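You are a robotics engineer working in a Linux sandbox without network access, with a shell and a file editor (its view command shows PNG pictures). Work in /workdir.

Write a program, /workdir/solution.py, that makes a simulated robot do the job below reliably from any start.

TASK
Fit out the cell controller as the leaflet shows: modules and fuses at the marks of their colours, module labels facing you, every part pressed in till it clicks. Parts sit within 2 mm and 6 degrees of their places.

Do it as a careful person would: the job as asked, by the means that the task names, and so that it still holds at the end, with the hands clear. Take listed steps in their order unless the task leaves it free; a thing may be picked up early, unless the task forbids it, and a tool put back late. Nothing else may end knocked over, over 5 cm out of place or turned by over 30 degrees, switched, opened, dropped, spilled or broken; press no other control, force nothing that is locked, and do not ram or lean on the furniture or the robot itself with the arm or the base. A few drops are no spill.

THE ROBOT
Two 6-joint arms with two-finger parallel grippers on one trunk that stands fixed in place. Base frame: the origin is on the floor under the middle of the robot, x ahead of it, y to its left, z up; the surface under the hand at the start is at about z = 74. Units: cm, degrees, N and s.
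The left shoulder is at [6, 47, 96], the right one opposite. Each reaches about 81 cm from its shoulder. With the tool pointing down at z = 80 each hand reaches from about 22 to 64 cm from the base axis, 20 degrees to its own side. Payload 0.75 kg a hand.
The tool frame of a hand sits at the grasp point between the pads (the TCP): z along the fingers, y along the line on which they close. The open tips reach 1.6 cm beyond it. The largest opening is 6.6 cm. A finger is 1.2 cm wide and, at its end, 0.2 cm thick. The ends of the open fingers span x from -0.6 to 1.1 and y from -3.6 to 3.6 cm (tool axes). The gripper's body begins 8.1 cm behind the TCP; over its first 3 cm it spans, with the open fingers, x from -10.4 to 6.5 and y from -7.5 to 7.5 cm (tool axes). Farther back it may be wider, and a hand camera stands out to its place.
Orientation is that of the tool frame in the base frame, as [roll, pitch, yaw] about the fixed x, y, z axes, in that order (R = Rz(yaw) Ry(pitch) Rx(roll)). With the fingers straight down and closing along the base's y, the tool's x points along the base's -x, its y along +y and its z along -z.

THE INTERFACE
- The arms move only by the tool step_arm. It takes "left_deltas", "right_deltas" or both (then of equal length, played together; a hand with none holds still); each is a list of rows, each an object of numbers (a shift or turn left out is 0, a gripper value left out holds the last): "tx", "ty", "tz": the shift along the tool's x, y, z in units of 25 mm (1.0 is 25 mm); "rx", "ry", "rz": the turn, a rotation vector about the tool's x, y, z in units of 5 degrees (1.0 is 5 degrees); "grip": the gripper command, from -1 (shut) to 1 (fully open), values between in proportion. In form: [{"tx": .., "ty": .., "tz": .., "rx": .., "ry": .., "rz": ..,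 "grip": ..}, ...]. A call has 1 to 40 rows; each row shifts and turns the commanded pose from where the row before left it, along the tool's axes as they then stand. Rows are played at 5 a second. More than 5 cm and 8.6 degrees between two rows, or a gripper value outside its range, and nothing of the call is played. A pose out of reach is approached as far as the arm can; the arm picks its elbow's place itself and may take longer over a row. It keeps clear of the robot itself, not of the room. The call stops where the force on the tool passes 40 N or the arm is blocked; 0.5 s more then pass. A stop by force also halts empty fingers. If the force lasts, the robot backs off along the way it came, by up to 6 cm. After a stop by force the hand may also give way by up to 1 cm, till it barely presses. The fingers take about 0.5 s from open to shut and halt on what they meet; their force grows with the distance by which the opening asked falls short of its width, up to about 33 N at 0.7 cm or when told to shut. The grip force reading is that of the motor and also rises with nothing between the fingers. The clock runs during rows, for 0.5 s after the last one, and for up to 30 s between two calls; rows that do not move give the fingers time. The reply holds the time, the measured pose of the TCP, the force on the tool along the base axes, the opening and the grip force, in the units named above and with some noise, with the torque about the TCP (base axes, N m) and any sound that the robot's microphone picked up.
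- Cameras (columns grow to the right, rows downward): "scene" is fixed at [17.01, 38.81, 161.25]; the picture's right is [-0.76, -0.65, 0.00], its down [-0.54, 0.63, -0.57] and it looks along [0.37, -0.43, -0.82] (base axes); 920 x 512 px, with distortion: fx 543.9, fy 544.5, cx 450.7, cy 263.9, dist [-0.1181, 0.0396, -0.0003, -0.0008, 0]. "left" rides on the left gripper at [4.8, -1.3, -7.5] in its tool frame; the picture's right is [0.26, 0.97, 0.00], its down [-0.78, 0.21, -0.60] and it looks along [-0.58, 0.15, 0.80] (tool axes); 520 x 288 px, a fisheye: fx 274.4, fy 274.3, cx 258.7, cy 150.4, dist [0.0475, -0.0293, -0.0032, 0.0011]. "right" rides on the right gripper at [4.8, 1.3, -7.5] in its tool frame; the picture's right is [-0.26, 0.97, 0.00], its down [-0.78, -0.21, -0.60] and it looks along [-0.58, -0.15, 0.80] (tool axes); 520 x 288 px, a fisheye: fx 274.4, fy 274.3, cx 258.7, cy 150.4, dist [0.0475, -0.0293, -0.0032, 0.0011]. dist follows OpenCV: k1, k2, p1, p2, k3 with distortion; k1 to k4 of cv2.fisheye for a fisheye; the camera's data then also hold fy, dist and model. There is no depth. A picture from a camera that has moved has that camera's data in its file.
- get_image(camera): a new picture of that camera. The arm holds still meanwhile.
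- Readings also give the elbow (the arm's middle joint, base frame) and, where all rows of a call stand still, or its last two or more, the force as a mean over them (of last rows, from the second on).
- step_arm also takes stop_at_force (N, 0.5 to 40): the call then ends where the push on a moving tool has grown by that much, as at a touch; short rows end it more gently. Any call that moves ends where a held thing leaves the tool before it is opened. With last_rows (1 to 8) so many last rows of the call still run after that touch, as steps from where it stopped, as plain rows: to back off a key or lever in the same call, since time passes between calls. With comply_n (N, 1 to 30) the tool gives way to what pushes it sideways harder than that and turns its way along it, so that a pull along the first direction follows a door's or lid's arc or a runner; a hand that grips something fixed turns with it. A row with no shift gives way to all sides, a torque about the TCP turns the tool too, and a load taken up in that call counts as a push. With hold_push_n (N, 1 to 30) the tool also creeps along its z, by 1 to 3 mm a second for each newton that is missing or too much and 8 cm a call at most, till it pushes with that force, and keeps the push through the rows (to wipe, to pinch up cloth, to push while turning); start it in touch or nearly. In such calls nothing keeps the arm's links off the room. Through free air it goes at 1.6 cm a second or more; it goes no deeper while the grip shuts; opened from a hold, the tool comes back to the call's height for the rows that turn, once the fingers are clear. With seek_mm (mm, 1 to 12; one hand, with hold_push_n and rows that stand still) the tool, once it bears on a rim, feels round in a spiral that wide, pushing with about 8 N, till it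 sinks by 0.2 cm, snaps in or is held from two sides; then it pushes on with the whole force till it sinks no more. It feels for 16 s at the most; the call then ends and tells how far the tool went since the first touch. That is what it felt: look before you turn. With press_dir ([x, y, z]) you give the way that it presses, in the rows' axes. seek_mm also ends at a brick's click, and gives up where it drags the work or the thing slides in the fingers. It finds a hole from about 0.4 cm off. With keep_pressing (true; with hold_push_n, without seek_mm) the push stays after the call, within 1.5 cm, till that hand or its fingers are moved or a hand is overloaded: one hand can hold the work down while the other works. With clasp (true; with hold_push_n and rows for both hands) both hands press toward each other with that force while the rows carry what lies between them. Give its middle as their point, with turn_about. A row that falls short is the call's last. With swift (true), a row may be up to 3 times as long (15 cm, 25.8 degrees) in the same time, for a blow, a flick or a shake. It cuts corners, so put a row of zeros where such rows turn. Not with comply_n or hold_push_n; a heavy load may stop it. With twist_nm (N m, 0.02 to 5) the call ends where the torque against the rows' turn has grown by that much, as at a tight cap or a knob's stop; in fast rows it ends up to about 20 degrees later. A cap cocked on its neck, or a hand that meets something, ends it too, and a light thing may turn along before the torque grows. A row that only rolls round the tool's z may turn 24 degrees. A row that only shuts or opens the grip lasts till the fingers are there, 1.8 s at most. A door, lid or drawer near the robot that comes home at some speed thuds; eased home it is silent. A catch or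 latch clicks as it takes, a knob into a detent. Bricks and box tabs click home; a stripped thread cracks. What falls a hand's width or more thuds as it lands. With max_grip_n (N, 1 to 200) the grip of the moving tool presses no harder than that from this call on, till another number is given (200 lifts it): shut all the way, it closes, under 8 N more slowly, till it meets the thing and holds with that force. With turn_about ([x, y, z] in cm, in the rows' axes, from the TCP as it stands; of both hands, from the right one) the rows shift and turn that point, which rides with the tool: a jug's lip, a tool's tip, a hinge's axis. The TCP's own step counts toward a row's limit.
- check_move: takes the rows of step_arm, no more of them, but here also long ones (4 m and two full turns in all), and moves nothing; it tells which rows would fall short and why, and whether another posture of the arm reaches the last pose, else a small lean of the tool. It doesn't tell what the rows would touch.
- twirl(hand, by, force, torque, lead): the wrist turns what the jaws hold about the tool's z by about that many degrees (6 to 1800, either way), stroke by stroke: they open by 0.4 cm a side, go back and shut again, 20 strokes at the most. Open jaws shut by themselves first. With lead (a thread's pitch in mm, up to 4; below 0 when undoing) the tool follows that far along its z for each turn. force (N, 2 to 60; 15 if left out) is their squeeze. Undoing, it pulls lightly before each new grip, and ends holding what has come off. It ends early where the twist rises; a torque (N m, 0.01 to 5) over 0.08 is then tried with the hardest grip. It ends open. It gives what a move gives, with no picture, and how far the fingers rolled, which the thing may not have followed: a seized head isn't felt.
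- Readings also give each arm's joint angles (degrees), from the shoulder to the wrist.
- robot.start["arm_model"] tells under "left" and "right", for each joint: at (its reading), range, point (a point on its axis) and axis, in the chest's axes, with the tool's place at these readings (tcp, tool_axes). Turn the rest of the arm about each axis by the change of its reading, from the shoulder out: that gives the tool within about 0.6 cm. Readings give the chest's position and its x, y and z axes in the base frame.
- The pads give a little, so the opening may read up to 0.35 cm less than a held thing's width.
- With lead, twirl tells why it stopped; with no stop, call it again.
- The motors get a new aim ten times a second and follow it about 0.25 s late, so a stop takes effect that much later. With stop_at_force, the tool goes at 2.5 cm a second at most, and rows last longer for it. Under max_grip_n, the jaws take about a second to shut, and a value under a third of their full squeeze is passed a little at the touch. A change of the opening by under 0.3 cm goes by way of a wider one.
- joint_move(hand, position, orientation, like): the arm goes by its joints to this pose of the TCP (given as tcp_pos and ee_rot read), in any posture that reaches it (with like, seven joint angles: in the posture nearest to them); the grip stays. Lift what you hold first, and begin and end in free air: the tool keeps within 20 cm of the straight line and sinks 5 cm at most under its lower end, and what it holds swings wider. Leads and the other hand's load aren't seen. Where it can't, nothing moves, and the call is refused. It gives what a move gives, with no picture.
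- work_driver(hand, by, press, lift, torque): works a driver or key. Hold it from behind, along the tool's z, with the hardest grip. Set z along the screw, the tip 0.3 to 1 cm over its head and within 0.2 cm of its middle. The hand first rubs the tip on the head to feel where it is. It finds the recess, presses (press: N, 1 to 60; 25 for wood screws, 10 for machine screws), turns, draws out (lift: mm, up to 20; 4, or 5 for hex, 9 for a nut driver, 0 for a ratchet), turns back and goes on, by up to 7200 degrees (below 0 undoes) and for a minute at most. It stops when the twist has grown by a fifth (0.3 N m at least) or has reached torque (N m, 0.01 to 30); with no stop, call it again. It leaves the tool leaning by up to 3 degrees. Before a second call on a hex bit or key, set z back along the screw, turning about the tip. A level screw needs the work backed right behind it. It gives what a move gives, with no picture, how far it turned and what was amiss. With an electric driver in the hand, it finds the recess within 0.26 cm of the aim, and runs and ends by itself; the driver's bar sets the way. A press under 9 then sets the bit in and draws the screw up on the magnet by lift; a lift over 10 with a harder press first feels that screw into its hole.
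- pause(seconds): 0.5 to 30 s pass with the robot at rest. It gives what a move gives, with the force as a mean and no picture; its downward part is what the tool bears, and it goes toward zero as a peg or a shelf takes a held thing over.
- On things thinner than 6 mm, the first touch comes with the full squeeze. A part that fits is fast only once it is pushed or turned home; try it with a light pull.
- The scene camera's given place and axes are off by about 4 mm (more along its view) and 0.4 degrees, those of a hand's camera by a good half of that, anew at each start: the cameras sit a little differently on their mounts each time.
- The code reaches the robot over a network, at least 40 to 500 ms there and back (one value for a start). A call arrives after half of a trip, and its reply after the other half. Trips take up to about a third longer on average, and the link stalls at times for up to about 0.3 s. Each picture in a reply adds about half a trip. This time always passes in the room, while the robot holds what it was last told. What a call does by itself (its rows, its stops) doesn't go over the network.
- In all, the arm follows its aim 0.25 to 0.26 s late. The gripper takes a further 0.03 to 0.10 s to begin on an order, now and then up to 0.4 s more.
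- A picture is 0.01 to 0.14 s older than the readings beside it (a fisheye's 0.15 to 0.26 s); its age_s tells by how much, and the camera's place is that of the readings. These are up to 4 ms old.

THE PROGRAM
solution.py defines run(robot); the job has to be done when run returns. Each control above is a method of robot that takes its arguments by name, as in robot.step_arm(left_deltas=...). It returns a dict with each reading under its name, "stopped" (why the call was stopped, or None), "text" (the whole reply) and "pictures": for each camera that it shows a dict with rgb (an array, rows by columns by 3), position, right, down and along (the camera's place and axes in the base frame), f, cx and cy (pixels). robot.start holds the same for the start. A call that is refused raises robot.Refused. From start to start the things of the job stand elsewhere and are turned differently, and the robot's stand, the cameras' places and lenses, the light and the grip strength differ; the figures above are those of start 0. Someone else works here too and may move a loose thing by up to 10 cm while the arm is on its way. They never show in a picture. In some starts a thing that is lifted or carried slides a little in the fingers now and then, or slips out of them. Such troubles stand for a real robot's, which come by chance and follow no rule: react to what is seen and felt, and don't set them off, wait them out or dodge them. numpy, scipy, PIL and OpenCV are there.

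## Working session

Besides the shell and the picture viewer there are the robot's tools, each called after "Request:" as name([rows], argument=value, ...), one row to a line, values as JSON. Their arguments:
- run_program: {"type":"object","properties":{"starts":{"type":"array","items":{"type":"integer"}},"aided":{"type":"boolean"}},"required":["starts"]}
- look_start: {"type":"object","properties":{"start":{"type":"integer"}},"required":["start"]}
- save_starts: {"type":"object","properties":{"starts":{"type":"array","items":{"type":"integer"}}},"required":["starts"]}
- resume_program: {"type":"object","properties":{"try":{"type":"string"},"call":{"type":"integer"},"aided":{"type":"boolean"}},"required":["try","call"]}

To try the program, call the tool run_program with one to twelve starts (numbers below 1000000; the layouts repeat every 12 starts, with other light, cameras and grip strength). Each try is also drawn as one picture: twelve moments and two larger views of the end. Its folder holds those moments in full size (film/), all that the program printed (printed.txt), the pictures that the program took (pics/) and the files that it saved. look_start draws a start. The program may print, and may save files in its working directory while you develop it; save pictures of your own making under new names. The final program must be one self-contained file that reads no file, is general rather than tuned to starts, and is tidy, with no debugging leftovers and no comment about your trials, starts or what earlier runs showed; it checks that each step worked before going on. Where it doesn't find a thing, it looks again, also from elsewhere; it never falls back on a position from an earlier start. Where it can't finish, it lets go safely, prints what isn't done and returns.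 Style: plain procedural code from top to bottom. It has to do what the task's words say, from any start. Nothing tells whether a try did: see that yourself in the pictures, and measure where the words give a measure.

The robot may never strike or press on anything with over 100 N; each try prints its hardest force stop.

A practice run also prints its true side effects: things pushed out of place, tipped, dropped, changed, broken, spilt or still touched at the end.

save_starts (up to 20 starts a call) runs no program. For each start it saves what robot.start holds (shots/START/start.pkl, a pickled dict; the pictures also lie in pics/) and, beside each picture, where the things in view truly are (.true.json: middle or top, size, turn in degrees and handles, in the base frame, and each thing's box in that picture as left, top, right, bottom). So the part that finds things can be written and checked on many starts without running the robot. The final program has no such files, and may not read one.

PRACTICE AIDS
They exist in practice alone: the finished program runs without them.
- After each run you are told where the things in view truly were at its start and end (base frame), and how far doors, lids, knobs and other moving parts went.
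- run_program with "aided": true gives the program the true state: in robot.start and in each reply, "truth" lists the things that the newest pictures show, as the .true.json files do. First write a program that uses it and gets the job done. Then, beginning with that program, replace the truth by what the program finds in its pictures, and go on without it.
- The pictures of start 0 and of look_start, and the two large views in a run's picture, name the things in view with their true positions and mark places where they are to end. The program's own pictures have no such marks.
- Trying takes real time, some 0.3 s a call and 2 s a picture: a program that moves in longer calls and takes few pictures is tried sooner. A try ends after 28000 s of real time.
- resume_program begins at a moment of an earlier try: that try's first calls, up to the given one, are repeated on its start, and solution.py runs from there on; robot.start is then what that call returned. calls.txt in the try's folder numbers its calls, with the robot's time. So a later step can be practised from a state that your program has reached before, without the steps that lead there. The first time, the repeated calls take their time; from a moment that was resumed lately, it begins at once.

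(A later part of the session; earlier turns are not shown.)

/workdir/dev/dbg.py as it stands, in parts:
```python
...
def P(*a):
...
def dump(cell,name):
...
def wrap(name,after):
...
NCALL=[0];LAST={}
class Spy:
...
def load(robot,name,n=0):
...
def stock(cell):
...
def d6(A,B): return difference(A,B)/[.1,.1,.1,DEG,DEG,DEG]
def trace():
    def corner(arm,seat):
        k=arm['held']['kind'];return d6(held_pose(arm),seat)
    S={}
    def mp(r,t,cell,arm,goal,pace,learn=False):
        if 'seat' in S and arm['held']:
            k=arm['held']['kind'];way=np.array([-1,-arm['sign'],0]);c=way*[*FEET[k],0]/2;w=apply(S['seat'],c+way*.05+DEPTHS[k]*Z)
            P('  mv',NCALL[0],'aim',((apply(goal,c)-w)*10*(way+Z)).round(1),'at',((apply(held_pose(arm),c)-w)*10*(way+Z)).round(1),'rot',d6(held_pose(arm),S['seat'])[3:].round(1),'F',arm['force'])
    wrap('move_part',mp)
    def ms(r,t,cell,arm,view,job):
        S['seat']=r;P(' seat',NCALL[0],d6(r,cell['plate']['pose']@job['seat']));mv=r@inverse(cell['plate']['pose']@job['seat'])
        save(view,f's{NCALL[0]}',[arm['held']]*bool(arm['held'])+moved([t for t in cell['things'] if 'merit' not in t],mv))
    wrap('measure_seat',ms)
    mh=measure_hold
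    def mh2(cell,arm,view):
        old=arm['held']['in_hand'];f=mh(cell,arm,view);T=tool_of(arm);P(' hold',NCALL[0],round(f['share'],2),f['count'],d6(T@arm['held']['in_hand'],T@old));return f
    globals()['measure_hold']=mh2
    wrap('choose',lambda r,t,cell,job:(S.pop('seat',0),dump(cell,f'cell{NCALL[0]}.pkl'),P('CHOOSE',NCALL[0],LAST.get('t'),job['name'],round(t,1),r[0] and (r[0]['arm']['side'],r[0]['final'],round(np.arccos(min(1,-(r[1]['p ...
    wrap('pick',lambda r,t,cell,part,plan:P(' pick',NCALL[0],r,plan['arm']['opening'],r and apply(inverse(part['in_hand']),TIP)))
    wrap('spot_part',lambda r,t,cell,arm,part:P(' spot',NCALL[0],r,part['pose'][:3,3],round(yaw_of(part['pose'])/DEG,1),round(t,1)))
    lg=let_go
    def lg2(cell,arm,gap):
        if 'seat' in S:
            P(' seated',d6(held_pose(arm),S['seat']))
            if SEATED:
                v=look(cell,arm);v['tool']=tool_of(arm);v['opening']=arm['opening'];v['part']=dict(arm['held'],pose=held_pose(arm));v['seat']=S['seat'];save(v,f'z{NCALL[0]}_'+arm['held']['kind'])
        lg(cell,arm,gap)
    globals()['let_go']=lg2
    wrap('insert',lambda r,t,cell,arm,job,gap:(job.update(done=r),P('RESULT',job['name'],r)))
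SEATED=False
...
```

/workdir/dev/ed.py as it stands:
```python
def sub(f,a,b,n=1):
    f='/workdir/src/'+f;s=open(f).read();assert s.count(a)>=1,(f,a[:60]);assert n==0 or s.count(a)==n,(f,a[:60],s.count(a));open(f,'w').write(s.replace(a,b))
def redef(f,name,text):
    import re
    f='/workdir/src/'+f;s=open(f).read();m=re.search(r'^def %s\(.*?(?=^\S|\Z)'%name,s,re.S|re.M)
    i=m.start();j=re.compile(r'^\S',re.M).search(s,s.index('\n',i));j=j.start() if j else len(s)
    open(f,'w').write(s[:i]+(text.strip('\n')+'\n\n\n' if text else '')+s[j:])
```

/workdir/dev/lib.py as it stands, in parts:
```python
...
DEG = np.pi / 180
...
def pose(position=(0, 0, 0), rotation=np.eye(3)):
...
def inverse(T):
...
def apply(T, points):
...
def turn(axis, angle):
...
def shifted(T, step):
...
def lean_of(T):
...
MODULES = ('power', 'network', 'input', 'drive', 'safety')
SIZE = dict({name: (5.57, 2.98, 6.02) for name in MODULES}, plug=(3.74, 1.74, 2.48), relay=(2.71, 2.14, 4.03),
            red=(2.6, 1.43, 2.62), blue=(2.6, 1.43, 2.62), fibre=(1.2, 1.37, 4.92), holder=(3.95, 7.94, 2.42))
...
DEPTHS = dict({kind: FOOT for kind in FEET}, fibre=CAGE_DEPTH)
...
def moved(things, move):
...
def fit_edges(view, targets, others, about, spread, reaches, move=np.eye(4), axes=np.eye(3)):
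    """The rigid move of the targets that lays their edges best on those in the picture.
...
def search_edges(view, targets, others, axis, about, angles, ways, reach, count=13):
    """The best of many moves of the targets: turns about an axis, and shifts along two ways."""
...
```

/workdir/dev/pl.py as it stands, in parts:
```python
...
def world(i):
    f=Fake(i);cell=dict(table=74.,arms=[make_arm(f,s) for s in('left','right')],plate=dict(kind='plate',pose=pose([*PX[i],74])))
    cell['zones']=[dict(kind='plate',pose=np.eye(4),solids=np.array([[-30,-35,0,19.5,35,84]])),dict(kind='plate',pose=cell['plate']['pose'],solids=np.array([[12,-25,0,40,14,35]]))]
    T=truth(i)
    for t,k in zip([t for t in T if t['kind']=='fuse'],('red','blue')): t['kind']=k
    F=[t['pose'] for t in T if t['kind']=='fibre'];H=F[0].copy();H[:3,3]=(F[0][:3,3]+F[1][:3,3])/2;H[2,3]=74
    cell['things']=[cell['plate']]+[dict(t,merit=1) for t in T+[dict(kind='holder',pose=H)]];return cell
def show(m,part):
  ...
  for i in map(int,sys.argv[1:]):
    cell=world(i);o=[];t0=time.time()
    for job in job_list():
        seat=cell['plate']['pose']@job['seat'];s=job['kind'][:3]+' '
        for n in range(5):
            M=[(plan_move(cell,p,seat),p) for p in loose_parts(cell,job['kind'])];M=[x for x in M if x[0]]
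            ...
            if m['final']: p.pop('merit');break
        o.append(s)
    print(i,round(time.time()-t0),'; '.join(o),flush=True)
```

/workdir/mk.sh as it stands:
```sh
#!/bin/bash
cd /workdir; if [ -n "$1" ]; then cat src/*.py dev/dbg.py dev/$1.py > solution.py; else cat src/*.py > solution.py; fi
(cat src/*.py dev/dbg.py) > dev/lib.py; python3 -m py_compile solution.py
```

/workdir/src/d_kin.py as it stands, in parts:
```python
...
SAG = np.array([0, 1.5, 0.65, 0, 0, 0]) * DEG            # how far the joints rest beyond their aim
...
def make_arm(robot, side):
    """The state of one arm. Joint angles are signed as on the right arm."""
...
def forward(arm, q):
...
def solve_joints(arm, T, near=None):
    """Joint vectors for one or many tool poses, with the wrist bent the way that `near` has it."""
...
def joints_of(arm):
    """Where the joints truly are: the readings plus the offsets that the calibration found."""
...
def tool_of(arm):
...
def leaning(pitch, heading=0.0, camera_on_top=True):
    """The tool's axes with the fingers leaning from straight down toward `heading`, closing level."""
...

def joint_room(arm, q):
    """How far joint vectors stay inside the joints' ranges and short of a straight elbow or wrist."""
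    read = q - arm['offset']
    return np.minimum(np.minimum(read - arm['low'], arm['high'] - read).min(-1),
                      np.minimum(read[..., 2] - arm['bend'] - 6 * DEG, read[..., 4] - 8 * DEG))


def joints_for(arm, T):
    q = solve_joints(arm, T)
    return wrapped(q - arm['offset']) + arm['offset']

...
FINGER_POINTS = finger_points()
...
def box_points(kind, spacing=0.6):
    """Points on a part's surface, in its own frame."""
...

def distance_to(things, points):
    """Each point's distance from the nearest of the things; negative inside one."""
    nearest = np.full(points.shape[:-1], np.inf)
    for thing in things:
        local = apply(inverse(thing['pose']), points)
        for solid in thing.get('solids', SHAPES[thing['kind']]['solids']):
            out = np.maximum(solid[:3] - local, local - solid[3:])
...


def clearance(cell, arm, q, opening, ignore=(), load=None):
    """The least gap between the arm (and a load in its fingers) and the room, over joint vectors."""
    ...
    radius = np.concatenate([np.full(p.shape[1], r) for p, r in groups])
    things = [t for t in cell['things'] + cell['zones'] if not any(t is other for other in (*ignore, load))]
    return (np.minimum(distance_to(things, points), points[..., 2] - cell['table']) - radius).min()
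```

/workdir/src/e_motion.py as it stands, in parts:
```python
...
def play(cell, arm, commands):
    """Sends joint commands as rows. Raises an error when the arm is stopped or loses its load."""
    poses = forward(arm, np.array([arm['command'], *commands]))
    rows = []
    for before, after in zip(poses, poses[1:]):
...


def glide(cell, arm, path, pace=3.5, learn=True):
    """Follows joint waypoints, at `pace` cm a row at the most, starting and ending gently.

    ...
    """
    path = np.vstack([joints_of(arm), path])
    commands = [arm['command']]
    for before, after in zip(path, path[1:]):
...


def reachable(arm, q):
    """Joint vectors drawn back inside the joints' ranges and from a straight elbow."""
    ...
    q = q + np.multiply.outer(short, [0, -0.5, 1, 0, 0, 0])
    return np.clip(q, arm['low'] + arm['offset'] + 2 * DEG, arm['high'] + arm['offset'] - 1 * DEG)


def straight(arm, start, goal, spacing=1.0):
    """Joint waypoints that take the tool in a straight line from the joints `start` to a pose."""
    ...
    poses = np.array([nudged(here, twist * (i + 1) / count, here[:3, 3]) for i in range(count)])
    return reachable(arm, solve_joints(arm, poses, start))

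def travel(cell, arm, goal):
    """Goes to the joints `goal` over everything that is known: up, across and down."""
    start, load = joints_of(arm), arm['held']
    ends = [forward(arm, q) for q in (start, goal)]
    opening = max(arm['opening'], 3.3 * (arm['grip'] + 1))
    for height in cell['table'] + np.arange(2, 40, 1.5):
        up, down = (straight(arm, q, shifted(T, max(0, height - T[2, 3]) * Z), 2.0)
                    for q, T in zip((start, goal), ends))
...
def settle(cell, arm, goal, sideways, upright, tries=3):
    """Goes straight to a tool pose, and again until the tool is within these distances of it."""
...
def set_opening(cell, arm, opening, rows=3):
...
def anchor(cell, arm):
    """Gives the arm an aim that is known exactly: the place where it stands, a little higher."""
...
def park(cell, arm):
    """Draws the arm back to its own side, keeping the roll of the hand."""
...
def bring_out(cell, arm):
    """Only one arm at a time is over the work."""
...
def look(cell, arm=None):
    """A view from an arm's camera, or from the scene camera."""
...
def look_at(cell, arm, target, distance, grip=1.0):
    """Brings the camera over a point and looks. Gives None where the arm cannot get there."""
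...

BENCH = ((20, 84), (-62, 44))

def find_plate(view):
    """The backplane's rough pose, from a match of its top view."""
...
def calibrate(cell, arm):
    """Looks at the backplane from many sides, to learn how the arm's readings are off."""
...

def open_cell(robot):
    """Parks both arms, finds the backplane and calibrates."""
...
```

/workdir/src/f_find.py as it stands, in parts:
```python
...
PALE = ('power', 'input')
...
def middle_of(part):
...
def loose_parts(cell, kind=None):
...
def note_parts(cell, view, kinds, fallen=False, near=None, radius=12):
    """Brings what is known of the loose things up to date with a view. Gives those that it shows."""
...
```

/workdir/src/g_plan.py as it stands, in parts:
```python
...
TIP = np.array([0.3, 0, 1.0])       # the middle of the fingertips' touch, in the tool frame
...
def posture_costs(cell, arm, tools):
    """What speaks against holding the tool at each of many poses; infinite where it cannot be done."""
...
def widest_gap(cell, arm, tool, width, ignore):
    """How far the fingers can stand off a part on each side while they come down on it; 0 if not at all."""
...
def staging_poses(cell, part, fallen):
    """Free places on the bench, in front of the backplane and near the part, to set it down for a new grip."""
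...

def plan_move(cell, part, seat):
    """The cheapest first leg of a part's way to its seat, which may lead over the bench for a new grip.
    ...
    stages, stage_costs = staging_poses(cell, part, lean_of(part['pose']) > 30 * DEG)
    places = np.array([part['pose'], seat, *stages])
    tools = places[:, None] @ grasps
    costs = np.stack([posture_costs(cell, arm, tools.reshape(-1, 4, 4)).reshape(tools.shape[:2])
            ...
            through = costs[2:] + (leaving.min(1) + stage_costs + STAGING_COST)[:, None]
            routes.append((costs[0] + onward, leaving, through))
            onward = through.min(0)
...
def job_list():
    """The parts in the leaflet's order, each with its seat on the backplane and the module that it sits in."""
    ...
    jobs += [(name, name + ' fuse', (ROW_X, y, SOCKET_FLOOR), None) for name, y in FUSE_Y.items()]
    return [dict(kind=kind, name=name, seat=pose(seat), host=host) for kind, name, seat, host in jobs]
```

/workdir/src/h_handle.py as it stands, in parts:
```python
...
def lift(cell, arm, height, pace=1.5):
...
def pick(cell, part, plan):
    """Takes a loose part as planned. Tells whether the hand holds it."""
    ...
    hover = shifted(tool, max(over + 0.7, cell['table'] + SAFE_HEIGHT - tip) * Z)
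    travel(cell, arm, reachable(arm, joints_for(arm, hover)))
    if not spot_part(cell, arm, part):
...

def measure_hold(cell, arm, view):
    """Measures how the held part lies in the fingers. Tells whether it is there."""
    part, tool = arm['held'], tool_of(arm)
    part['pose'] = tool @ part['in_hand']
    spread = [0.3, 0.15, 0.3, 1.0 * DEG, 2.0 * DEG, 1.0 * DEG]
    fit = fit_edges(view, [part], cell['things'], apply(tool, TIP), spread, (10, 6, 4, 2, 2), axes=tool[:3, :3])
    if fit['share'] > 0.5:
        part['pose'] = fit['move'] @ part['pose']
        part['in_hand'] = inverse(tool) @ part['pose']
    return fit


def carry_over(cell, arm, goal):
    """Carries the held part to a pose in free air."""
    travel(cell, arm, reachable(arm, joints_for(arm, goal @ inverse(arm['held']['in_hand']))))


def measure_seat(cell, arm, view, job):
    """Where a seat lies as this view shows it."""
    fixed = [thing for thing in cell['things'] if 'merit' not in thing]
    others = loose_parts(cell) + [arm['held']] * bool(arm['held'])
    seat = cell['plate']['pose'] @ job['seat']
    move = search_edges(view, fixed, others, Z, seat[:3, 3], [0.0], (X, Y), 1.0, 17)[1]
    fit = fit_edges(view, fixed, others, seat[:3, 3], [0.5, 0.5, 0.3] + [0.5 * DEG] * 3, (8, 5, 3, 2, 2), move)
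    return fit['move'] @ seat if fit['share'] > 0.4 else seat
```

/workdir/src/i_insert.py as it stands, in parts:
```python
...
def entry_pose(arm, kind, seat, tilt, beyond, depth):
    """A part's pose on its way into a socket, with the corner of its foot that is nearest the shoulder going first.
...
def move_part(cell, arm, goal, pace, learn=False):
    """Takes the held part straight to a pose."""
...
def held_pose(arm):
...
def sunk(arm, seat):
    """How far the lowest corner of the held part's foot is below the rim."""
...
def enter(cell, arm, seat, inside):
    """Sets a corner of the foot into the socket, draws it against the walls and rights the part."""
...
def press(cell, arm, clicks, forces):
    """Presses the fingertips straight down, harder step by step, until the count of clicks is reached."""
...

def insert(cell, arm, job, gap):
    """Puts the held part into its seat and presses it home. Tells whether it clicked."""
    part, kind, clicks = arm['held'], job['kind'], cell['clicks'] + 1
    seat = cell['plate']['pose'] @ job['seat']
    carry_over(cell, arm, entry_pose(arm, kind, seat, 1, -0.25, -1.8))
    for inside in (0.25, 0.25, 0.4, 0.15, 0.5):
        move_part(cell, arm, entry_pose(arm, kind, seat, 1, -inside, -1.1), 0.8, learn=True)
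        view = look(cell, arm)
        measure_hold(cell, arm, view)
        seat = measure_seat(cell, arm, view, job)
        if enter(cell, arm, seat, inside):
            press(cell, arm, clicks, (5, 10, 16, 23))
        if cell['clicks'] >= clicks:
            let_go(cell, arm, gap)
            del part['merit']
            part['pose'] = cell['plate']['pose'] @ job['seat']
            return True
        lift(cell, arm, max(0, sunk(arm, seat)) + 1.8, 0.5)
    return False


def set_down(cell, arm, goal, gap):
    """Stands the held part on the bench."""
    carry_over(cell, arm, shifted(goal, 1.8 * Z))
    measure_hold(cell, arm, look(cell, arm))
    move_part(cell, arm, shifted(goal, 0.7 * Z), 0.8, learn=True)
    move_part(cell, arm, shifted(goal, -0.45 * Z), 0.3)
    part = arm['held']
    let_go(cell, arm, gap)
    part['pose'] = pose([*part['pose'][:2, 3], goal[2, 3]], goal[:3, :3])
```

```bash
cd /workdir/dev && cat > e1.py <<'E'
from ed import *
redef('d_kin.py','joint_room','''
def joint_room(arm, q):
    """How far joint vectors stay inside the joints' ranges and short of a straight elbow or wrist.

    The shoulder counts as having more room, since it sags beyond its aim.
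    """
    read = q - arm['offset']
    return np.minimum(np.minimum(read - arm['low'], arm['high'] + 2 * SAG - read).min(-1),
                      np.minimum(read[..., 2] - arm['bend'] - 6 * DEG, read[..., 4] - 8 * DEG))
''')
sub('e_motion.py','''    poses = forward(arm, np.array([arm['command'], *commands]))
    rows = []''','''    commands = np.clip(commands, arm['low'] + 0.4 * DEG, arm['high'] - 0.4 * DEG)
    poses = forward(arm, np.array([arm['command'], *commands]))
    rows = []''')
sub('e_motion.py',"arm['high'] + arm['offset'] - 1 * DEG)","arm['high'] + arm['offset'] - 0.5 * DEG)")
sub('e_motion.py',"    path = np.vstack([joints_of(arm), path])\n","    path = np.vstack([joints_of(arm), reachable(arm, np.array(path))])\n")
sub('e_motion.py',"    return reachable(arm, solve_joints(arm, poses, start))","    return solve_joints(arm, poses, start)")
sub('e_motion.py',"    start, load = joints_of(arm), arm['held']\n","    start, goal, load = joints_of(arm), reachable(arm, goal), arm['held']\n")
sub('e_motion.py',"up, down = (straight(arm, q, shifted(T, max(0, height - T[2, 3]) * Z), 2.0)","up, down = (reachable(arm, straight(arm, q, shifted(T, max(0, height - T[2, 3]) * Z), 2.0))")
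sub('h_handle.py',"travel(cell, arm, reachable(arm, joints_for(arm, hover)))","travel(cell, arm, joints_for(arm, hover))")
sub('h_handle.py',"travel(cell, arm, reachable(arm, joints_for(arm, goal @ inverse(arm['held']['in_hand']))))","travel(cell, arm, joints_for(arm, goal @ inverse(arm['held']['in_hand'])))")
redef('e_motion.py','open_cell','''
def make_cell(robot):
    """All that is known of the work: the arms, the things seen so far, and zones to keep out of."""
    zones = dict(stand=zone(np.eye(4), [-30, -35, 0, 19.5, 35, BENCH_HEIGHT + 10]),
                 unseen=zone(np.eye(4), [25, -90, 0, 90, 90, BENCH_HEIGHT + 7]))
    return dict(robot=robot, table=BENCH_HEIGHT, things=[], zones=zones, sightings=[], out=None, clicks=0,
                jobs=job_list(), arms=[make_arm(robot, side) for side in ('left', 'right')])


def open_cell(cell):
    """Parks both arms and finds the backplane."""
    for arm in cell['arms']:
        anchor(cell, arm)
        cell['out'] = arm
        park(cell, arm)
    found = find_plate(look(cell))
    for arm in cell['arms']:
        for x, y in ((50, 0), (45, -15 * arm['sign'])):
            view = look_at(cell, arm, np.array([x, y, cell['table']]), 36) if found is None else None
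            found = find_plate(view) if view else found
    if found is None:
        raise RuntimeError('the backplane was not found')
    cell['plate'] = dict(kind='plate', pose=found)
    cell['things'].append(cell['plate'])
    fence_leaflet(cell)
''')
sub('e_motion.py','''def make_cell(robot):''','''def fence_leaflet(cell):
    """The leaflet leans back from a line somewhere behind the backplane and the parts in front of it."""
    plate = cell['plate']['pose']
    places = [apply(inverse(plate), thing['pose'][:3, 3]) for thing in cell['things']]
    foot = max([11.5] + [x + 3 for x, y, _ in places if -29 < y < 21])
    cell['zones']['leaflet'] = zone(plate @ pose(foot * X, turn(Y, 20 * DEG)), [0, -29, -20, 30, 16, 32])


def make_cell(robot):''')
sub('e_motion.py',"BENCH = ((20, 84), (-62, 44))","BENCH, BENCH_HEIGHT = ((20, 84), (-62, 44)), 74.0")
sub('d_kin.py','''def distance_to(things, points):''','''def zone(place, box):
    return dict(kind='plate', pose=place, solids=np.array([box]))


def distance_to(things, points):''')
sub('d_kin.py',"things = [t for t in cell['things'] + cell['zones'] if","things = [t for t in (*cell['things'], *cell['zones'].values()) if")
sub('g_plan.py',"    places = np.array([part['pose'], seat, *stages])\n","    places = np.array([part['pose'], shifted(seat, max(0, DEPTHS[part['kind']] - 1.1) * Z), *stages])\n")
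sub('g_plan.py',"host=host) for kind","host=host, part=None) for kind")
redef('h_handle.py','measure_hold','''
def measure_hold(cell, arm, view):
    """Measures how the held part lies in the fingers, where it may have slid. Tells whether it shows."""
    part, tool = arm['held'], tool_of(arm)
    part['pose'], tip, axes = tool @ part['in_hand'], apply(tool, TIP), tool[:3, :3]
    spread = np.array([0.3, 0.15, 0.3, 1.0 * DEG, 2.0 * DEG, 1.0 * DEG])
    fit = fit_edges(view, [part], cell['things'], tip, spread, (10, 6, 4, 2, 2), axes=axes)
    if fit['share'] < 0.8:
        move = search_edges(view, [part], [], axes[:, 1], tip, np.arange(-32, 33, 4) * DEG, axes.T[::2], 1.2, 21)[1]
        slid = fit_edges(view, [part], cell['things'], tip, spread * [4, 1, 4, 1, 8, 1], (8, 5, 3, 2, 2), move, axes)
        if slid['share'] > fit['share'] + 0.08 and slid['count'] > 0.8 * fit['count']:
            fit = slid
    if fit['share'] > 0.5:
        part['pose'] = fit['move'] @ part['pose']
        part['in_hand'] = inverse(tool) @ part['pose']
    return fit
''')
redef('h_handle.py','measure_seat','''
def measure_seat(cell, arm, view, job):
    """Where a seat lies as this view shows it."""
    fixed = [thing for thing in cell['things'] if 'merit' not in thing]
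    others = loose_parts(cell) + [arm['held']] * bool(arm['held'])
    seat = cell['plate']['pose'] @ job['seat']
    move = search_edges(view, fixed, others, Z, seat[:3, 3], [0.0], (X, Y), 1.0, 17)[1]
    fit = fit_edges(view, fixed, others, seat[:3, 3], [0.5, 0.5, 0.3] + [0.5 * DEG] * 3, (8, 5, 3, 2, 2), move)
    move = fit['move'] if fit['share'] > 0.4 else np.eye(4)
    hosts = [thing for thing in fixed if thing['kind'] == job['host']]
    if hosts:
        others += moved([thing for thing in fixed if thing is not hosts[0]], move)
        spread = [0.07, 0.07, 0.04] + [0.5 * DEG] * 3
        fit = fit_edges(view, moved(hosts, move), others, apply(move, seat[:3, 3]), spread, (4, 3, 2))
        move = fit['move'] @ move if fit['share'] > 0.5 else move
    return move @ seat
''')
redef('i_insert.py','insert','''
def insert(cell, arm, job, gap):
    """Puts the held part into its seat, presses it and lets go. Tells whether it is in."""
    part, kind, clicks = arm['held'], job['kind'], cell['clicks'] + 1
    seat = cell['plate']['pose'] @ job['seat']
    carry_over(cell, arm, entry_pose(arm, kind, seat, 1, -0.25, -1.8))
    for inside in (0.25, 0.25, 0.4, 0.15):
        move_part(cell, arm, entry_pose(arm, kind, seat, 1, -inside, -1.1), 0.8, learn=True)
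        view = look(cell, arm)
        measure_hold(cell, arm, view)
        seat = measure_seat(cell, arm, view, job)
        if not grip_suits(cell, arm, job):
            return False
        if enter(cell, arm, seat, inside):
            press(cell, arm, clicks, (5, 10, 16, 23) if sunk(arm, seat) > DEPTHS[kind] - 0.6 else ())
        if cell['clicks'] < clicks:
            view = look(cell, arm)
            measure_hold(cell, arm, view)
            seat = measure_seat(cell, arm, view, job)
        if cell['clicks'] >= clicks or sunk(arm, seat) > 0.55 and lean_of(held_pose(arm)) < 6 * DEG:
            job['part'] = part
            let_go(cell, arm, gap, dict(kind=kind, pose=cell['plate']['pose'] @ job['seat']))
            return True
        lift(cell, arm, max(0, sunk(arm, seat)) + 1.8, 0.5)
    return False
''')
redef('i_insert.py','let_go','''
def let_go(cell, arm, gap, thing):
    """Opens the fingers where the held part stands, notes it as `thing` and takes the hand up."""
    part = arm['held']
    glide(cell, arm, [joints_of(arm)], 0.5, learn=False)
    top = apply(held_pose(arm), box_points(part['kind']))[:, 2].max()
    arm['held'] = None
    cell['things'].append(thing)
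    set_opening(cell, arm, part['width'] + 2 * gap)
    lift(cell, arm, top + 2.5 - apply(tool_of(arm), TIP)[2], 0.8)


def grip_suits(cell, arm, job):
    """Whether the part, as it lies in the fingers now, can be brought into its seat."""
    part = arm['held']
    seat = shifted(cell['plate']['pose'] @ job['seat'], (DEPTHS[job['kind']] - 0.6) * Z)
    q = joints_for(arm, seat @ inverse(part['in_hand']))
    return joint_room(arm, q) > 2 * DEG and clearance(cell, arm, q, part['width']) > -0.05
''')
redef('i_insert.py','set_down','''
def set_down(cell, arm, goal, gap):
    """Stands the held part on the bench."""
    carry_over(cell, arm, shifted(goal, 1.8 * Z))
    measure_hold(cell, arm, look(cell, arm))
    move_part(cell, arm, shifted(goal, 0.7 * Z), 0.8, learn=True)
    move_part(cell, arm, shifted(goal, -0.45 * Z), 0.3)
    let_go(cell, arm, gap, dict(arm['held'], pose=pose([*held_pose(arm)[:2, 3], goal[2, 3]], goal[:3, :3])))


def put_aside(cell, arm):
    """Sets the held part down on the free place that the arm reaches best."""
    part = arm['held']
    stages, costs = staging_poses(cell, part, True)
    tools = stages @ inverse(part['in_hand'])
    costs = costs + posture_costs(cell, arm, tools) + 5 * (stages[:, 2, 2] < 0.9)
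    for i in np.argsort(costs)[:min(40, np.isfinite(costs).sum())]:
        gap = widest_gap(cell, arm, tools[i], part['width'], [part])
        if gap:
            return set_down(cell, arm, stages[i], gap)
    low = pose(stages[0][:3, 3], held_pose(arm)[:3, :3])
    hanging = np.vstack([apply(low, box_points(part['kind'])), apply(low @ inverse(part['in_hand']), FINGER_POINTS)])
    set_down(cell, arm, shifted(low, (cell['table'] + 0.3 - hanging[:, 2].min()) * Z), 0.7)


# ---------------------------------------------------------------- pressing from above

NOSE = np.array([0.1, 0, 1.55])     # where the shut fingers touch, in the tool frame


def press_home(cell, job):
    """Presses on a part in its seat with the shut fingers."""
    kind, clicks = job['kind'], count_in(cell)
    top = np.array([-1.85 * (kind in MODULES), 0, SIZE[kind][2]])
    rotations = [leaning(pitch * DEG, heading * DEG) for pitch in range(15, 61, 5) for heading in range(-60, 61, 15)]
    grasps = np.array([pose(top - R @ NOSE, R) for R in rotations])
    tools = cell['plate']['pose'] @ job['seat'] @ grasps
    costs = np.array([posture_costs(cell, arm, tools) for arm in cell['arms']])
    costs += [[0.5 * (arm is not cell['out'])] for arm in cell['arms']]
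    for i in np.argsort(costs, axis=None)[:np.isfinite(costs).sum()]:
        arm, grasp, tool = cell['arms'][i // len(tools)], grasps[i % len(tools)], tools[i % len(tools)]
        if clearance(cell, arm, joints_for(arm, shifted(tool, 0.7 * Z)), 0.1) > 0.4:
            bring_out(cell, arm)
            arm['grip'] = -0.97
            proud = DEPTHS[kind] - 0.3
            travel(cell, arm, joints_for(arm, shifted(tool, (proud + 1.5) * Z)))
            tool = measure_seat(cell, arm, look(cell, arm), job) @ grasp
            settle(cell, arm, shifted(tool, (proud + 0.5) * Z), 0.12, 0.3)
            glide(cell, arm, straight(arm, joints_of(arm), shifted(tool, -0.2 * Z)), 0.3, learn=False)
            press(cell, arm, clicks, (5, 10, 16))
            return lift(cell, arm, 2.5, 0.8)


def count_in(cell):
    return sum(job['part'] is not None for job in cell['jobs'])


def secure(cell, latest):
    """Presses the parts home again, beginning at the latest one, until each of them has clicked.

    A module that carries a part is pressed by way of that part.
    """
    done = [job for job in cell['jobs'] if job['part'] is not None]
    tops = [job for job in done if not any(other['host'] == job['kind'] for other in done)]
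    for job in sorted(tops, key=lambda job: np.linalg.norm((job['seat'] - latest['seat'])[:2, 3])):
        if cell['clicks'] < len(done):
            press_home(cell, job)
    return cell['clicks'] >= len(done)
''')
E
python3 e1.py && cat > ../src/j_main.py <<'E'
# ---------------------------------------------------------------- the job

KINDS = ('power', 'network', 'drive', 'safety', 'holder', 'fibre', 'relay', 'plug', 'red', 'blue')


def take_stock(cell):
    """Calibrates each arm and lets it look over its half of the bench."""
    for arm in cell['arms'][::-1]:
        calibrate(cell, arm)
        survey(cell, arm, KINDS)
    del cell['zones']['unseen']
    fence_leaflet(cell)


def lacking(cell, kind):
    """Whether fewer parts of a kind are known to lie about than are still to be fitted."""
    kinds = PALE if kind in PALE else [kind]
    return (sum(len(loose_parts(cell, each)) for each in kinds)
            < sum(job['kind'] in kinds and job['part'] is None for job in cell['jobs']))


def search(cell, kind):
    """Looks for a missing part, standing or fallen: where it was last, and then all over the bench."""
    near = cell.get('last_place', cell['plate']['pose'][:3, 3]) * [1, 1, 0] + (cell['table'] + 2) * Z
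    arms = sorted(cell['arms'], key=lambda arm: np.linalg.norm(arm['shoulder'] - near))
    spots = [(arm, near + step) for arm in arms for step in (-3 * X, 7 * Y - 8 * X, -7 * Y - 8 * X)]
    spots += [(arm, spot) for shift in (0, 5) for arm in arms for spot in survey_spots(cell, arm, shift)]
    for arm, spot in spots:
        view = look_at(cell, arm, spot, 28, grip=-0.95) if lacking(cell, kind) else None
        for fallen in (False, True) if view else ():
            if lacking(cell, kind):
                note_parts(cell, view, ['holder'] * (kind == 'fibre') + [kind], fallen)
    fence_leaflet(cell)


def choose(cell, job):
    """The loose part that is easiest to bring to a job's seat, and the plan for it."""
    seat = cell['plate']['pose'] @ job['seat']
    plans = [(plan_move(cell, part, seat), part) for part in loose_parts(cell, job['kind'])]
    return min(((plan, part) for plan, part in plans if plan), key=lambda pair: pair[0]['cost'], default=(None, None))


def recover(cell):
    """After a stop: draws the hand up, and sets down what it still holds."""
    arm = cell['out']
    if arm is None:
        return
    if arm['held']:
        cell['last_place'] = held_pose(arm)[:3, 3]
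    lift(cell, arm, 5.0, 0.8)
    anchor(cell, arm)
    if arm['held'] and abs(arm['opening'] - arm['held']['width']) < 0.6:
        put_aside(cell, arm)
    arm['held'] = None


def fit_part(cell, job):
    """Brings a part to its seat, in as many legs and attempts as that takes."""
    stopped, searches = False, 0
    for _ in range(12):
        try:
            if stopped:
                recover(cell)
            stopped = False
            if job['part'] is not None:
                return secure(cell, job)
            if lacking(cell, job['kind']) and searches < 4:
                search(cell, job['kind'])
                searches += 1 + 2 * lacking(cell, job['kind'])
            plan, part = choose(cell, job)
            if plan is None:
                return False
            cell['last_place'] = middle_of(part)
            if not pick(cell, part, plan):
                continue
            if not plan['final']:
                set_down(cell, plan['arm'], plan['goal'], plan['gaps'][1])
            elif not insert(cell, plan['arm'], job, plan['gaps'][1]):
                put_aside(cell, plan['arm'])
        except (RuntimeError, cell['robot'].Refused) as error:
            print('%s: %s' % (job['name'], error))
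            stopped = True
    return False


def run(robot):
    cell = make_cell(robot)
    open_cell(cell)
    take_stock(cell)
    work(cell)


def work(cell):
    for job in cell['jobs']:
        if job['part'] is None and not fit_part(cell, job):
            print('not done:', job['name'])
            cell['clicks'] = count_in(cell)
    if cell['out']:
        park(cell, cell['out'])
E
python3 - <<'E'
from ed import *
redef('f_find.py','survey','''
def survey_spots(cell, arm, shift=0.0):
    """Points to look at that cover an arm's half of the bench."""
    middle = cell['plate']['pose'][1, 3]
    return [np.array([x + shift, middle - arm['sign'] * (aside - shift), cell['table'] + 2])
            for x, aside in ((42, 4), (42, 19), (42, 32), (54, 31), (64, 28), (57, 18))]


def survey(cell, arm, kinds):
    """Looks over an arm's half of the bench, with the fingers shut so that they hide little."""
    for spot in survey_spots(cell, arm):
        view = look_at(cell, arm, spot, 28, grip=-0.95)
        if view:
            note_parts(cell, view, kinds)
''')
s=open('dbg.py').read()
s=s.replace("    def lg2(cell,arm,gap):","    def lg2(cell,arm,gap,thing):").replace("        lg(cell,arm,gap)\n","        lg(cell,arm,gap,thing)\n")
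s=s.replace("""    wrap('insert',lambda r,t,cell,arm,job,gap:(job.update(done=r),P('RESULT',job['name'],r)))""",
"""    wrap('insert',lambda r,t,cell,arm,job,gap:(S.pop('seat',0),P('RESULT',job['name'],r,'clicks',cell['clicks'],count_in(cell))))
    wrap('press_home',lambda r,t,cell,job:P('REPRESS',NCALL[0],job['name'],cell['clicks'],count_in(cell)))
    wrap('search',lambda r,t,cell,kind:P('SEARCH',NCALL[0],kind,round(t),lacking(cell,kind),[(p['pose'][:3,3],p['pose'][2,:3],round(p['quality'],2)) for p in loose_parts(cell,kind)]))
    wrap('take_stock',lambda r,t,cell:P('STOCK',NCALL[0],round(t),cell['plate']['pose'][:3,3],[a['offset']/DEG for a in cell['arms']],stock(cell)))
    wrap('press',lambda r,t,cell,arm,clicks,forces:P('  press',NCALL[0],cell['clicks'],clicks,arm['held'] and 'seat' in S and d6(held_pose(arm),S['seat']),'q1',(arm['read'][1]/DEG).round(1)))
    wrap('grip_suits',lambda r,t,cell,arm,job:r or P(' UNSUITED'))
    wrap('set_down',lambda r,t,cell,arm,goal,gap:P(' down',NCALL[0],cell['things'][-1]['pose'][:3,3]))
    rc=recover
    def rc2(cell): P('RECOVER',NCALL[0]);dump(cell,f'stop{NCALL[0]}.pkl');rc(cell)
    globals()['recover']=rc2
    mc=make_cell
    globals()['make_cell']=lambda robot:mc(Spy(robot))""")
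open('dbg.py','w').write(s)
s=open('pl.py').read()
import re
s=re.sub(r"    cell\['zones'\]=.*\n","    cell['zones']=dict(stand=zone(np.eye(4),[-30,-35,0,19.5,35,84]))\n",s)
s=s.replace("pose=H)]];return cell","pose=H)]];fence_leaflet(cell);return cell")
open('pl.py','w').write(s)
E
cat > exp5.py <<'E'
SEATED=True
trace()
def run(robot):
    cell=load(robot,'017_start4/cell251.pkl',251);cell['jobs']=job_list()
    cell['zones']=dict(stand=cell['zones'][0]);fence_leaflet(cell)
    for j in cell['jobs'][:5]: j['part']=1
    cell['out']=cell['arms'][1]
    secure(cell,cell['jobs'][3])
    work(cell)
E
cd .. && ./mk.sh exp5 && cd dev && (python3 pl.py 0 1 2 3 4 5 > /tmp/a & python3 pl.py 6 7 8 9 10 11 > /tmp/b; wait; cat /tmp/a /tmp/b)
```

```text
0 8 pow l45g0.7[63,45]; net l0>r45o; inp l0>r30; dri r50o; saf l20>r10; fib l20>r55[62,44]; fib l60[68,36]; plu r0>l45[62,43]; plu r30; plu r20; plu r15; rel r45[65,46]; rel r20; rel r55; red r10; blu r30u>r10
1 11 pow l50[63,48]; net l0>r50o[63,47]; inp l0>r35; dri l0>r20; saf l10>r10; fib l40>r60[64,43]; fib l60[68,35]; plu r0>l45[63,41]; plu r40; plu r45; plu r15g0.5; rel r40x[65,44]; rel r25; rel r20; red r10; blu r15
2 13 pow l40; net l0>r40o[62,44]; inp l0>r30; dri r45xg0.5; saf l25>r10; fib l35>r50[63,40]; fib l55[64,40]; plu r0>l40; plu r30; plu r40; plu r50; rel r40x; rel r20; rel r15; red r10; blu r15
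3 13 pow l55[62,53]; net l0>r50o[63,47]; inp l0>r35; dri l0o>r20; saf l45>r10; fib l40>r60[65,42]; fib l60[67,37]; plu l50; plu r40; plu r45; plu r25x; rel r45x[63,49]; rel r25; rel FAIL; red r10; blu r30
4 12 pow l45; net l0>r50o[63,47]; inp l0>r35; dri l0>r20; saf l25>r10; fib l20>r60[64,43]; fib l60[65,41]; plu r0>l40[62,40]; plu r35; plu r20; plu r15; rel r45x[62,50]; rel r25; rel r25; red r10; blu r20x
5 5 pow l50[64,45]; net l0>r55o[66,45]; inp l0>r35[64,39]; dri l10>r25; saf l0>r15; fib l45x>r60[68,35]; fib l55x>r55[63,43]; plu r0>l50[63,44]; plu r40; plu r25; plu r15; rel r45x[66,42]; rel r30[62,44]; rel r15; red r20; blu r30
6 14 pow l35[66,36]; net l0>r40o[63,44]; inp l0>r30; dri r50xg0.5; saf l20>r10; fib l35>r50[63,40]; fib l55[66,36]; plu r0>l40; plu r35; plu r20; plu r25; rel r40x; rel r25; rel r20g0.3; red r10; blu r10
7 9 pow l45[63,45]; net l0>r50o[63,48]; inp l0>r30[62,40]; dri l0>r20; saf l0>r10; fib l30>r55[64,39]; fib l60[67,37]; plu r0>l45; plu r35; plu r20; plu r10; rel r40x[64,45]; rel r30g0.7; rel r10x; red r10x; blu r30
8 9 pow l45[62,47]; net l0>r45o[63,45]; inp l0>r30; dri l0>r15[63,35]; saf l10>r10; fib l25>r55[64,41]; fib l60[66,39]; plu r0>l45; plu r30; plu r40; plu r10; rel r40x[63,47]; rel r25; rel r30; red r30x; blu r10
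9 8 pow l45[62,47]; net l0>r45o[63,45]; inp r45xg0.5[65,41]; dri l30>r15[63,34]; saf l0>r10; fib l20>r55[64,41]; fib l60[66,40]; plu r0>l40[62,39]; plu r30; plu r20; plu r10; rel r40x[63,47]; rel r25; rel r55; red r10; blu r15
10 9 pow l45[63,45]; net l0>r50o[63,48]; inp l0>r35; dri l0>r20; saf l30u>r10; fib l25>r60[64,43]; fib l60[67,38]; plu r0>l45; plu r45; plu r20; plu r25x; rel r45x[62,50]; rel r25; rel r10; red r20; blu FAIL
11 8 pow l50; net l0>r50o[65,44]; inp l0>r35; dri l0>r20; saf l15>r10; fib l40>r60[66,39]; fib l60[66,39]; plu r0>l45; plu r45; plu r20[61,34]; plu r25x; rel r45x[64,47]; rel r30; rel FAIL; red r10; blu r20
```

```bash
cd /workdir/dev && python3 - <<'E'
from ed import *
sub('g_plan.py',"def plan_move(cell, part, seat):","def plan_move(cell, part, seat, direct=True):")
sub('g_plan.py',"            routes.append((costs[0] + onward, leaving, through))","            routes.append((costs[0] + onward + (0 if routes or direct else np.inf), leaving, through))")
redef('j_main.py','choose','''
def choose(cell, job):
    """The next part to move, and the plan for it.

    That is the part which is easiest to bring to the job's seat, unless a small part stands
    behind the backplane: the modules would bar the way to it, so it is fetched forward first.
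    """
    plate = cell['plate']['pose']
    for later in cell['jobs'][:len(MODULES) - 1:-1] if job['kind'] in MODULES else ():
        for part in loose_parts(cell, later['kind']):
            x, y, _ = apply(inverse(plate), middle_of(part))
            plan = x > 5 and abs(y) < 14.5 and plan_move(cell, part, plate @ later['seat'], direct=False)
            if plan:
                return plan, part
    plans = [(plan_move(cell, part, plate @ job['seat']), part) for part in loose_parts(cell, job['kind'])]
    return min(((plan, part) for plan, part in plans if plan), key=lambda pair: pair[0]['cost'], default=(None, None))
''')
s=open('pl.py').read()
a=s.index("        for n in range(5):");b=s.index("        o.append(s)")
s=s[:a]+"""        for n in range(7):
            m,p=choose(cell,job)
            if not m: s+='FAIL';p=loose_parts(cell,job['kind'])[0];p['pose']=seat;p.pop('merit');break
            s+=(p['kind']+':' if p['kind']!=job['kind'] else '')+show(m,p);p['pose']=seat if m['final'] else m['goal']
            if m['final']: p.pop('merit');break
"""+s[b:]
s=s.replace("cell=world(i);o=[]","cell=world(i);cell['jobs']=job_list();o=[]")
open('pl.py','w').write(s)
E
cd .. && ./mk.sh exp5 && cd dev && (python3 pl.py 3 6  > /tmp/a & python3 pl.py 10 11 > /tmp/b; wait; cat /tmp/a /tmp/b)
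```

```text
3 10 pow relay:r40>l55[62,53]; net l0>r50o[63,47]; inp l0>r35; dri l0o>r20; saf l45>r10; fib l40>r60[65,42]; fib l60[67,37]; plu l45; plu r40; plu r45; plu r25x; rel l20; rel r25; rel r20; red r10; blu r30
6 12 pow relay:r35>l35[66,36]; net l0>r40o[63,44]; inp l0>r30; dri r50xg0.5; saf l20>r10; fib l35>r50[63,40]; fib l55[66,36]; plu r0>l40; plu r35; plu r20; plu r25; rel l35; rel r25; rel r10x; red r10; blu r10
10 10 pow blue:r35>l45[63,45]; net l0>r50o[63,48]; inp l0>r35; dri l0>r20; saf l30u>r10; fib l25>r60[64,43]; fib l60[67,38]; plu r0>l45; plu r45; plu r20; plu r25x; rel r45x[62,50]; rel r25; rel r10; red r20; blu r10
11 9 pow relay:r35>l50; net l0>r50o[65,44]; inp l0>r35; dri l0>r20; saf l15>r10; fib l40>r60[66,39]; fib l60[66,39]; plu r0>l45; plu r45; plu r20[61,34]; plu r25x; rel l35; rel r30; rel r10; red r10; blu r20
```

Request:
resume_program(try="017_start4", call=251, aided=true)

```text
start 4: the program ran to its end; ended at 2849 s after 1002 calls; force stops 0; side effects: ct link1 is still touched; picture: runs/019_start4/film.png
truly, at the start (base frame, cm): power module middle [42.1, 14.3, 77.0], turned -82.0 degrees; terminal plug middle [42.6, -21.2, 75.3], turned -81.0 degrees; network module middle [49.1, 23.7, 77.0], turned -74.0 degrees; input module middle [38.9, 24.3, 77.0], turned -60.0 degrees; terminal plug middle [46.9, -26.8, 75.3], turned -73.0 degrees; drive module middle [50.7, 14.0, 77.0], turned -79.0 degrees; terminal plug middle [45.3, -32.5, 75.3], turned -110.0 degrees; safety module middle [63.1, 14.4, 77.0], turned -90.0 degrees; terminal plug middle [44.4, -40.2, 75.3], turned -117.0 degrees; fibre transceiver middle [65.9, 23.6, 77.0], turned -90.0 degrees; fibre transceiver middle [65.9,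 19.6, 77.0], turned -90.0 degrees; relay middle [54.6, -22.2, 76.0], turned -57.0 degrees; relay middle [57.3, -28.9, 76.0], turned -87.0 degrees; relay middle [54.5, -37.3, 76.0], turned -114.0 degrees; plug-in fuse middle [63.5, -21.7, 75.3], turned -117.0 degrees; plug-in fuse middle [52.0, -28.7, 75.3], turned -113.0 degrees
truly, at the end (base frame, cm): power module middle [58.9, 3.2, 78.3], turned -90.0 degrees; terminal plug middle [59.3, -10.6, 81.9], turned -89.0 degrees; network module middle [58.9, -2.2, 78.7], turned -90.0 degrees; input module middle [58.9, -6.0, 78.3], turned -90.0 degrees; terminal plug middle [59.3, -15.2, 81.9], turned -90.0 degrees; drive module middle [58.9, -10.6, 78.3], turned -90.0 degrees; terminal plug middle [59.3, 3.2, 81.9], turned -90.0 degrees; safety module middle [58.9, -15.2, 78.3], turned -90.0 degrees; terminal plug middle [59.3, -6.0, 81.9], turned -90.0 degrees; fibre transceiver middle [65.6, -2.2, 74.7], turned -76.0 degrees; relay middle [51.1, -6.0, 77.6], turned -91.0 degrees; relay middle [51.0, -1.4, 77.6], turned -90.0 degrees; relay middle [51.1, 3.3, 77.6], turned -90.0 degrees; plug-in fuse middle [51.1, -11.2, 76.9], turned -90.0 degrees; plug-in fuse middle [51.1, -15.4, 76.9], turned -90.0 degrees; nest block middle [49.0, 47.0, 74.6], turned -96.0 degrees
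not done: rear transceiver
not done: front transceiver
not done: plug of the drive module
not done: plug of the safety module
```

```bash
cd /workdir && wc runs/019_start4/out.txt && grep -v "^  mv" runs/019_start4/out.txt | cut -c1-210 | head -90
```

```text
  674 10238 48458 runs/019_start4/out.txt
 seat 253 [-0.26 -0.16 -0.21  0.12  0.01 -0.08]
  # 257 step_arm heard: snap
  press 260 4 5 None q1 55.1
REPRESS 261 drive module 4 5
 seat 263 [-0.13 -0.44 -0.07 -0.04 -0.13 -0.01]
  # 267 step_arm heard: snap
  press 268 5 5 None q1 55.6
REPRESS 269 input module 5 5
CHOOSE 269 620.5 rear transceiver 0.1 ('left', False, 15, np.float64(1.37), array([1., 1.]), array([0. , 0. , 4.3]), array([65.69, 23.96, 74.48]), array([34.4 , -8.81, 73.98]), np.float64(10.8))
 spot 272 True [65.73 23.94 74.54] 0.7 0.1
 pick 278 True 1.36 [-0.19 -0.    4.02]
 hold 280 0.8 8 [ 0.06 -0.06 -0.02  0.    0.    0.01]
 down 285 [34.62 -8.89 73.98]
CHOOSE 285 657.1 rear transceiver 0.8 ('right', True, 60, np.float64(1.37), array([1., 1.]), array([0. , 0. , 4.3]), array([34.62, -8.89, 73.98]), array([60.6 , -1.16, 80.25]), np.float64(4.5))
 spot 288 True [34.59 -8.92 73.98] -44.6 0.0
 pick 292 True 1.34 [-0.01  0.    4.22]
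 hold 295 0.91 20 [-11.87  -0.96   4.62  -0.24   8.17   1.36]
 seat 295 [-0.57 -0.67 -0.72 -0.02  0.23  0.21]
  # 299 step_arm heard: pop
  # 305 step_arm heard: snap
  press 309 5 6 [ 6.15 -3.67  2.66  0.27 -0.41 -0.79] q1 69.1
 hold 310 0.82 18 [-0.1  -0.01  0.43 -0.02 -0.64  0.02]
 seat 310 [-0.47 -0.81  0.11  0.81  0.26 -0.14]
 seated [ 6.01 -3.2   2.44 -0.56 -1.13 -0.24]
RESULT rear transceiver True clicks 5 6
 seat 316 [-0.33  0.08 -0.4  -0.08 -0.03  0.04]
  press 322 5 6 None q1 63.2
REPRESS 323 rear transceiver 5 6
 seat 326 [-0.51 -0.48 -0.41 -0.06 -0.09  0.05]
  press 331 5 6 None q1 60.4
REPRESS 332 power module 5 6
 seat 335 [-0.07 -0.29 -0.1  -0.06 -0.02 -0.05]
  press 341 5 6 None q1 55.8
REPRESS 342 input module 5 6
 seat 344 [-0.11 -0.12 -0.3   0.04  0.08 -0.02]
  press 352 5 6 None q1 55.9
REPRESS 353 drive module 5 6
 seat 355 [ 0.15  0.06  0.06  0.18 -0.18  0.01]
  press 363 5 6 None q1 56.1
REPRESS 364 safety module 5 6
CHOOSE 364 828.1 front transceiver 0.0 ('left', True, 60, np.float64(1.37), array([1., 1.]), array([0. , 0. , 4.3]), array([65.7 , 19.87, 74.48]), array([57.99, -1.17, 80.25]), np.float64(6.0))
 spot 367 True [65.72 19.79 74.51] 0.1 0.1
 pick 370 True 1.36 [-0.02  0.    4.1 ]
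 hold 373 0.68 19 [-0.05 -0.26 -1.77  0.04  0.82 -0.15]
 seat 373 [-0.69  0.07 -0.26  0.27 -0.14  0.14]
  # 378 step_arm heard: pop
  press 382 5 7 [ 2.22 -0.6   6.6  -0.47 -0.55  0.16] q1 67.6
 hold 383 0.96 24 [-11.43  -0.22   7.3   -0.24   7.25   0.21]
 seat 383 [-0.37 -0.31 -0.56  0.09 -0.24  0.  ]
 hold 386 0.88 22 [-0.45  0.02  0.16 -0.01  0.33 -0.03]
 seat 386 [0. 0. 0. 0. 0. 0.]
  # 387 step_arm heard: pop
  press 400 4 7 [ 9.82 11.28  2.7  -0.27  0.39  1.65] q1 70.4
 hold 401 0.76 16 [-37.02  -0.99  21.7   -0.95  35.62  -0.04]
 seat 401 [-0.19 -0.21 -0.25 -0.07  0.04 -0.26]
 hold 405 0.95 18 [-15.66   7.04  16.83   2.5   63.95 -24.37]
 seat 405 [0. 0. 0. 0. 0. 0.]
 UNSUITED
RESULT front transceiver False clicks 4 6
 hold 407 0.95 18 [ 0.15  0.26  0.3   0.11  0.53 -0.41]
  # 411 step_arm heard: thud, thud
 down 412 [32.39 -6.23 78.34]
CHOOSE 412 951.7 front transceiver 0.0 ('right', True, 21, np.float64(1.37), array([1., 1.]), array([0. , 0. , 4.3]), array([32.39, -6.23, 78.34]), array([57.99, -1.17, 80.25]), np.float64(1.2))
 spot 415 False [32.39 -6.23 78.34] -11.9 0.0
 pick 415 False 4.34 False
SEARCH 480 fibre 5 True []
CHOOSE 480 1095.6 front transceiver 0.0 None
CHOOSE 480 1095.6 plug of the power module 0.9 ('right', False, 0, np.float64(1.74), array([1., 1.]), array([0.  , 0.  , 1.95]), array([ 45.09, -32.13,  73.89]), array([38.39, -2.8 , 73.98]), np.float64(7.6))
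 spot 483 True [ 45.3  -32.33  74.03] -20.5 0.1
 pick 487 True 1.66 [ 0.06 -0.    1.78]
 hold 489 0.73 100 [ 0.22 -0.63  0.99 -0.73 -0.67  0.27]
 down 494 [38.65 -2.86 73.98]
CHOOSE 494 1131.1 plug of the power module 0.6 ('left', True, 45, np.float64(1.74), array([1., 1.]), array([0.  , 0.  , 1.95]), array([38.65, -2.86, 73.98]), array([59.3 ,  3.43, 80.55]), np.float64(1.6))
 spot 497 True [38.6  -2.71 74.11] -0.1 0.0
 pick 504 True 1.66 [ 0.01 -0.    1.73]
 hold 507 0.89 105 [-0.06 -0.16  0.65 -0.03  1.32 -0.55]
 seat 507 [-0.77 -0.19 -0.5   0.11 -0.03  0.05]
  # 511 step_arm heard: pop
  # 515 step_arm heard: snap, snap
  press 516 7 7 [ 0.07 -0.16  1.79 -0.14 -0.1  -0.35] q1 60.7
 seated [ 0.07 -0.16  1.79 -0.14 -0.1  -0.35]
RESULT plug of the power module True clicks 7 7
CHOOSE 520 1191.2 plug of the input module 0.1 ('right', True, 35, np.float64(1.74), array([1., 1.]), array([0.  , 0.  , 1.95]), array([ 44.36, -39.75,  73.9 ]), array([59.31, -5.77, 80.55]), np.float64(1.1))
 spot 523 True [ 44.53 -39.97  73.99] -26.8 0.0
 pick 527 True 1.66 [-0.23  0.    1.84]
 hold 530 0.87 110 [-0.92 -0.58  2.63 -0.58  0.04 -0.26]
 seat 530 [-0.34 -0.11  0.52 -0.   -0.24  0.09]
  # 533 step_arm heard: snap
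  # 535 step_arm heard: pop
  # 536 step_arm heard: snap
```

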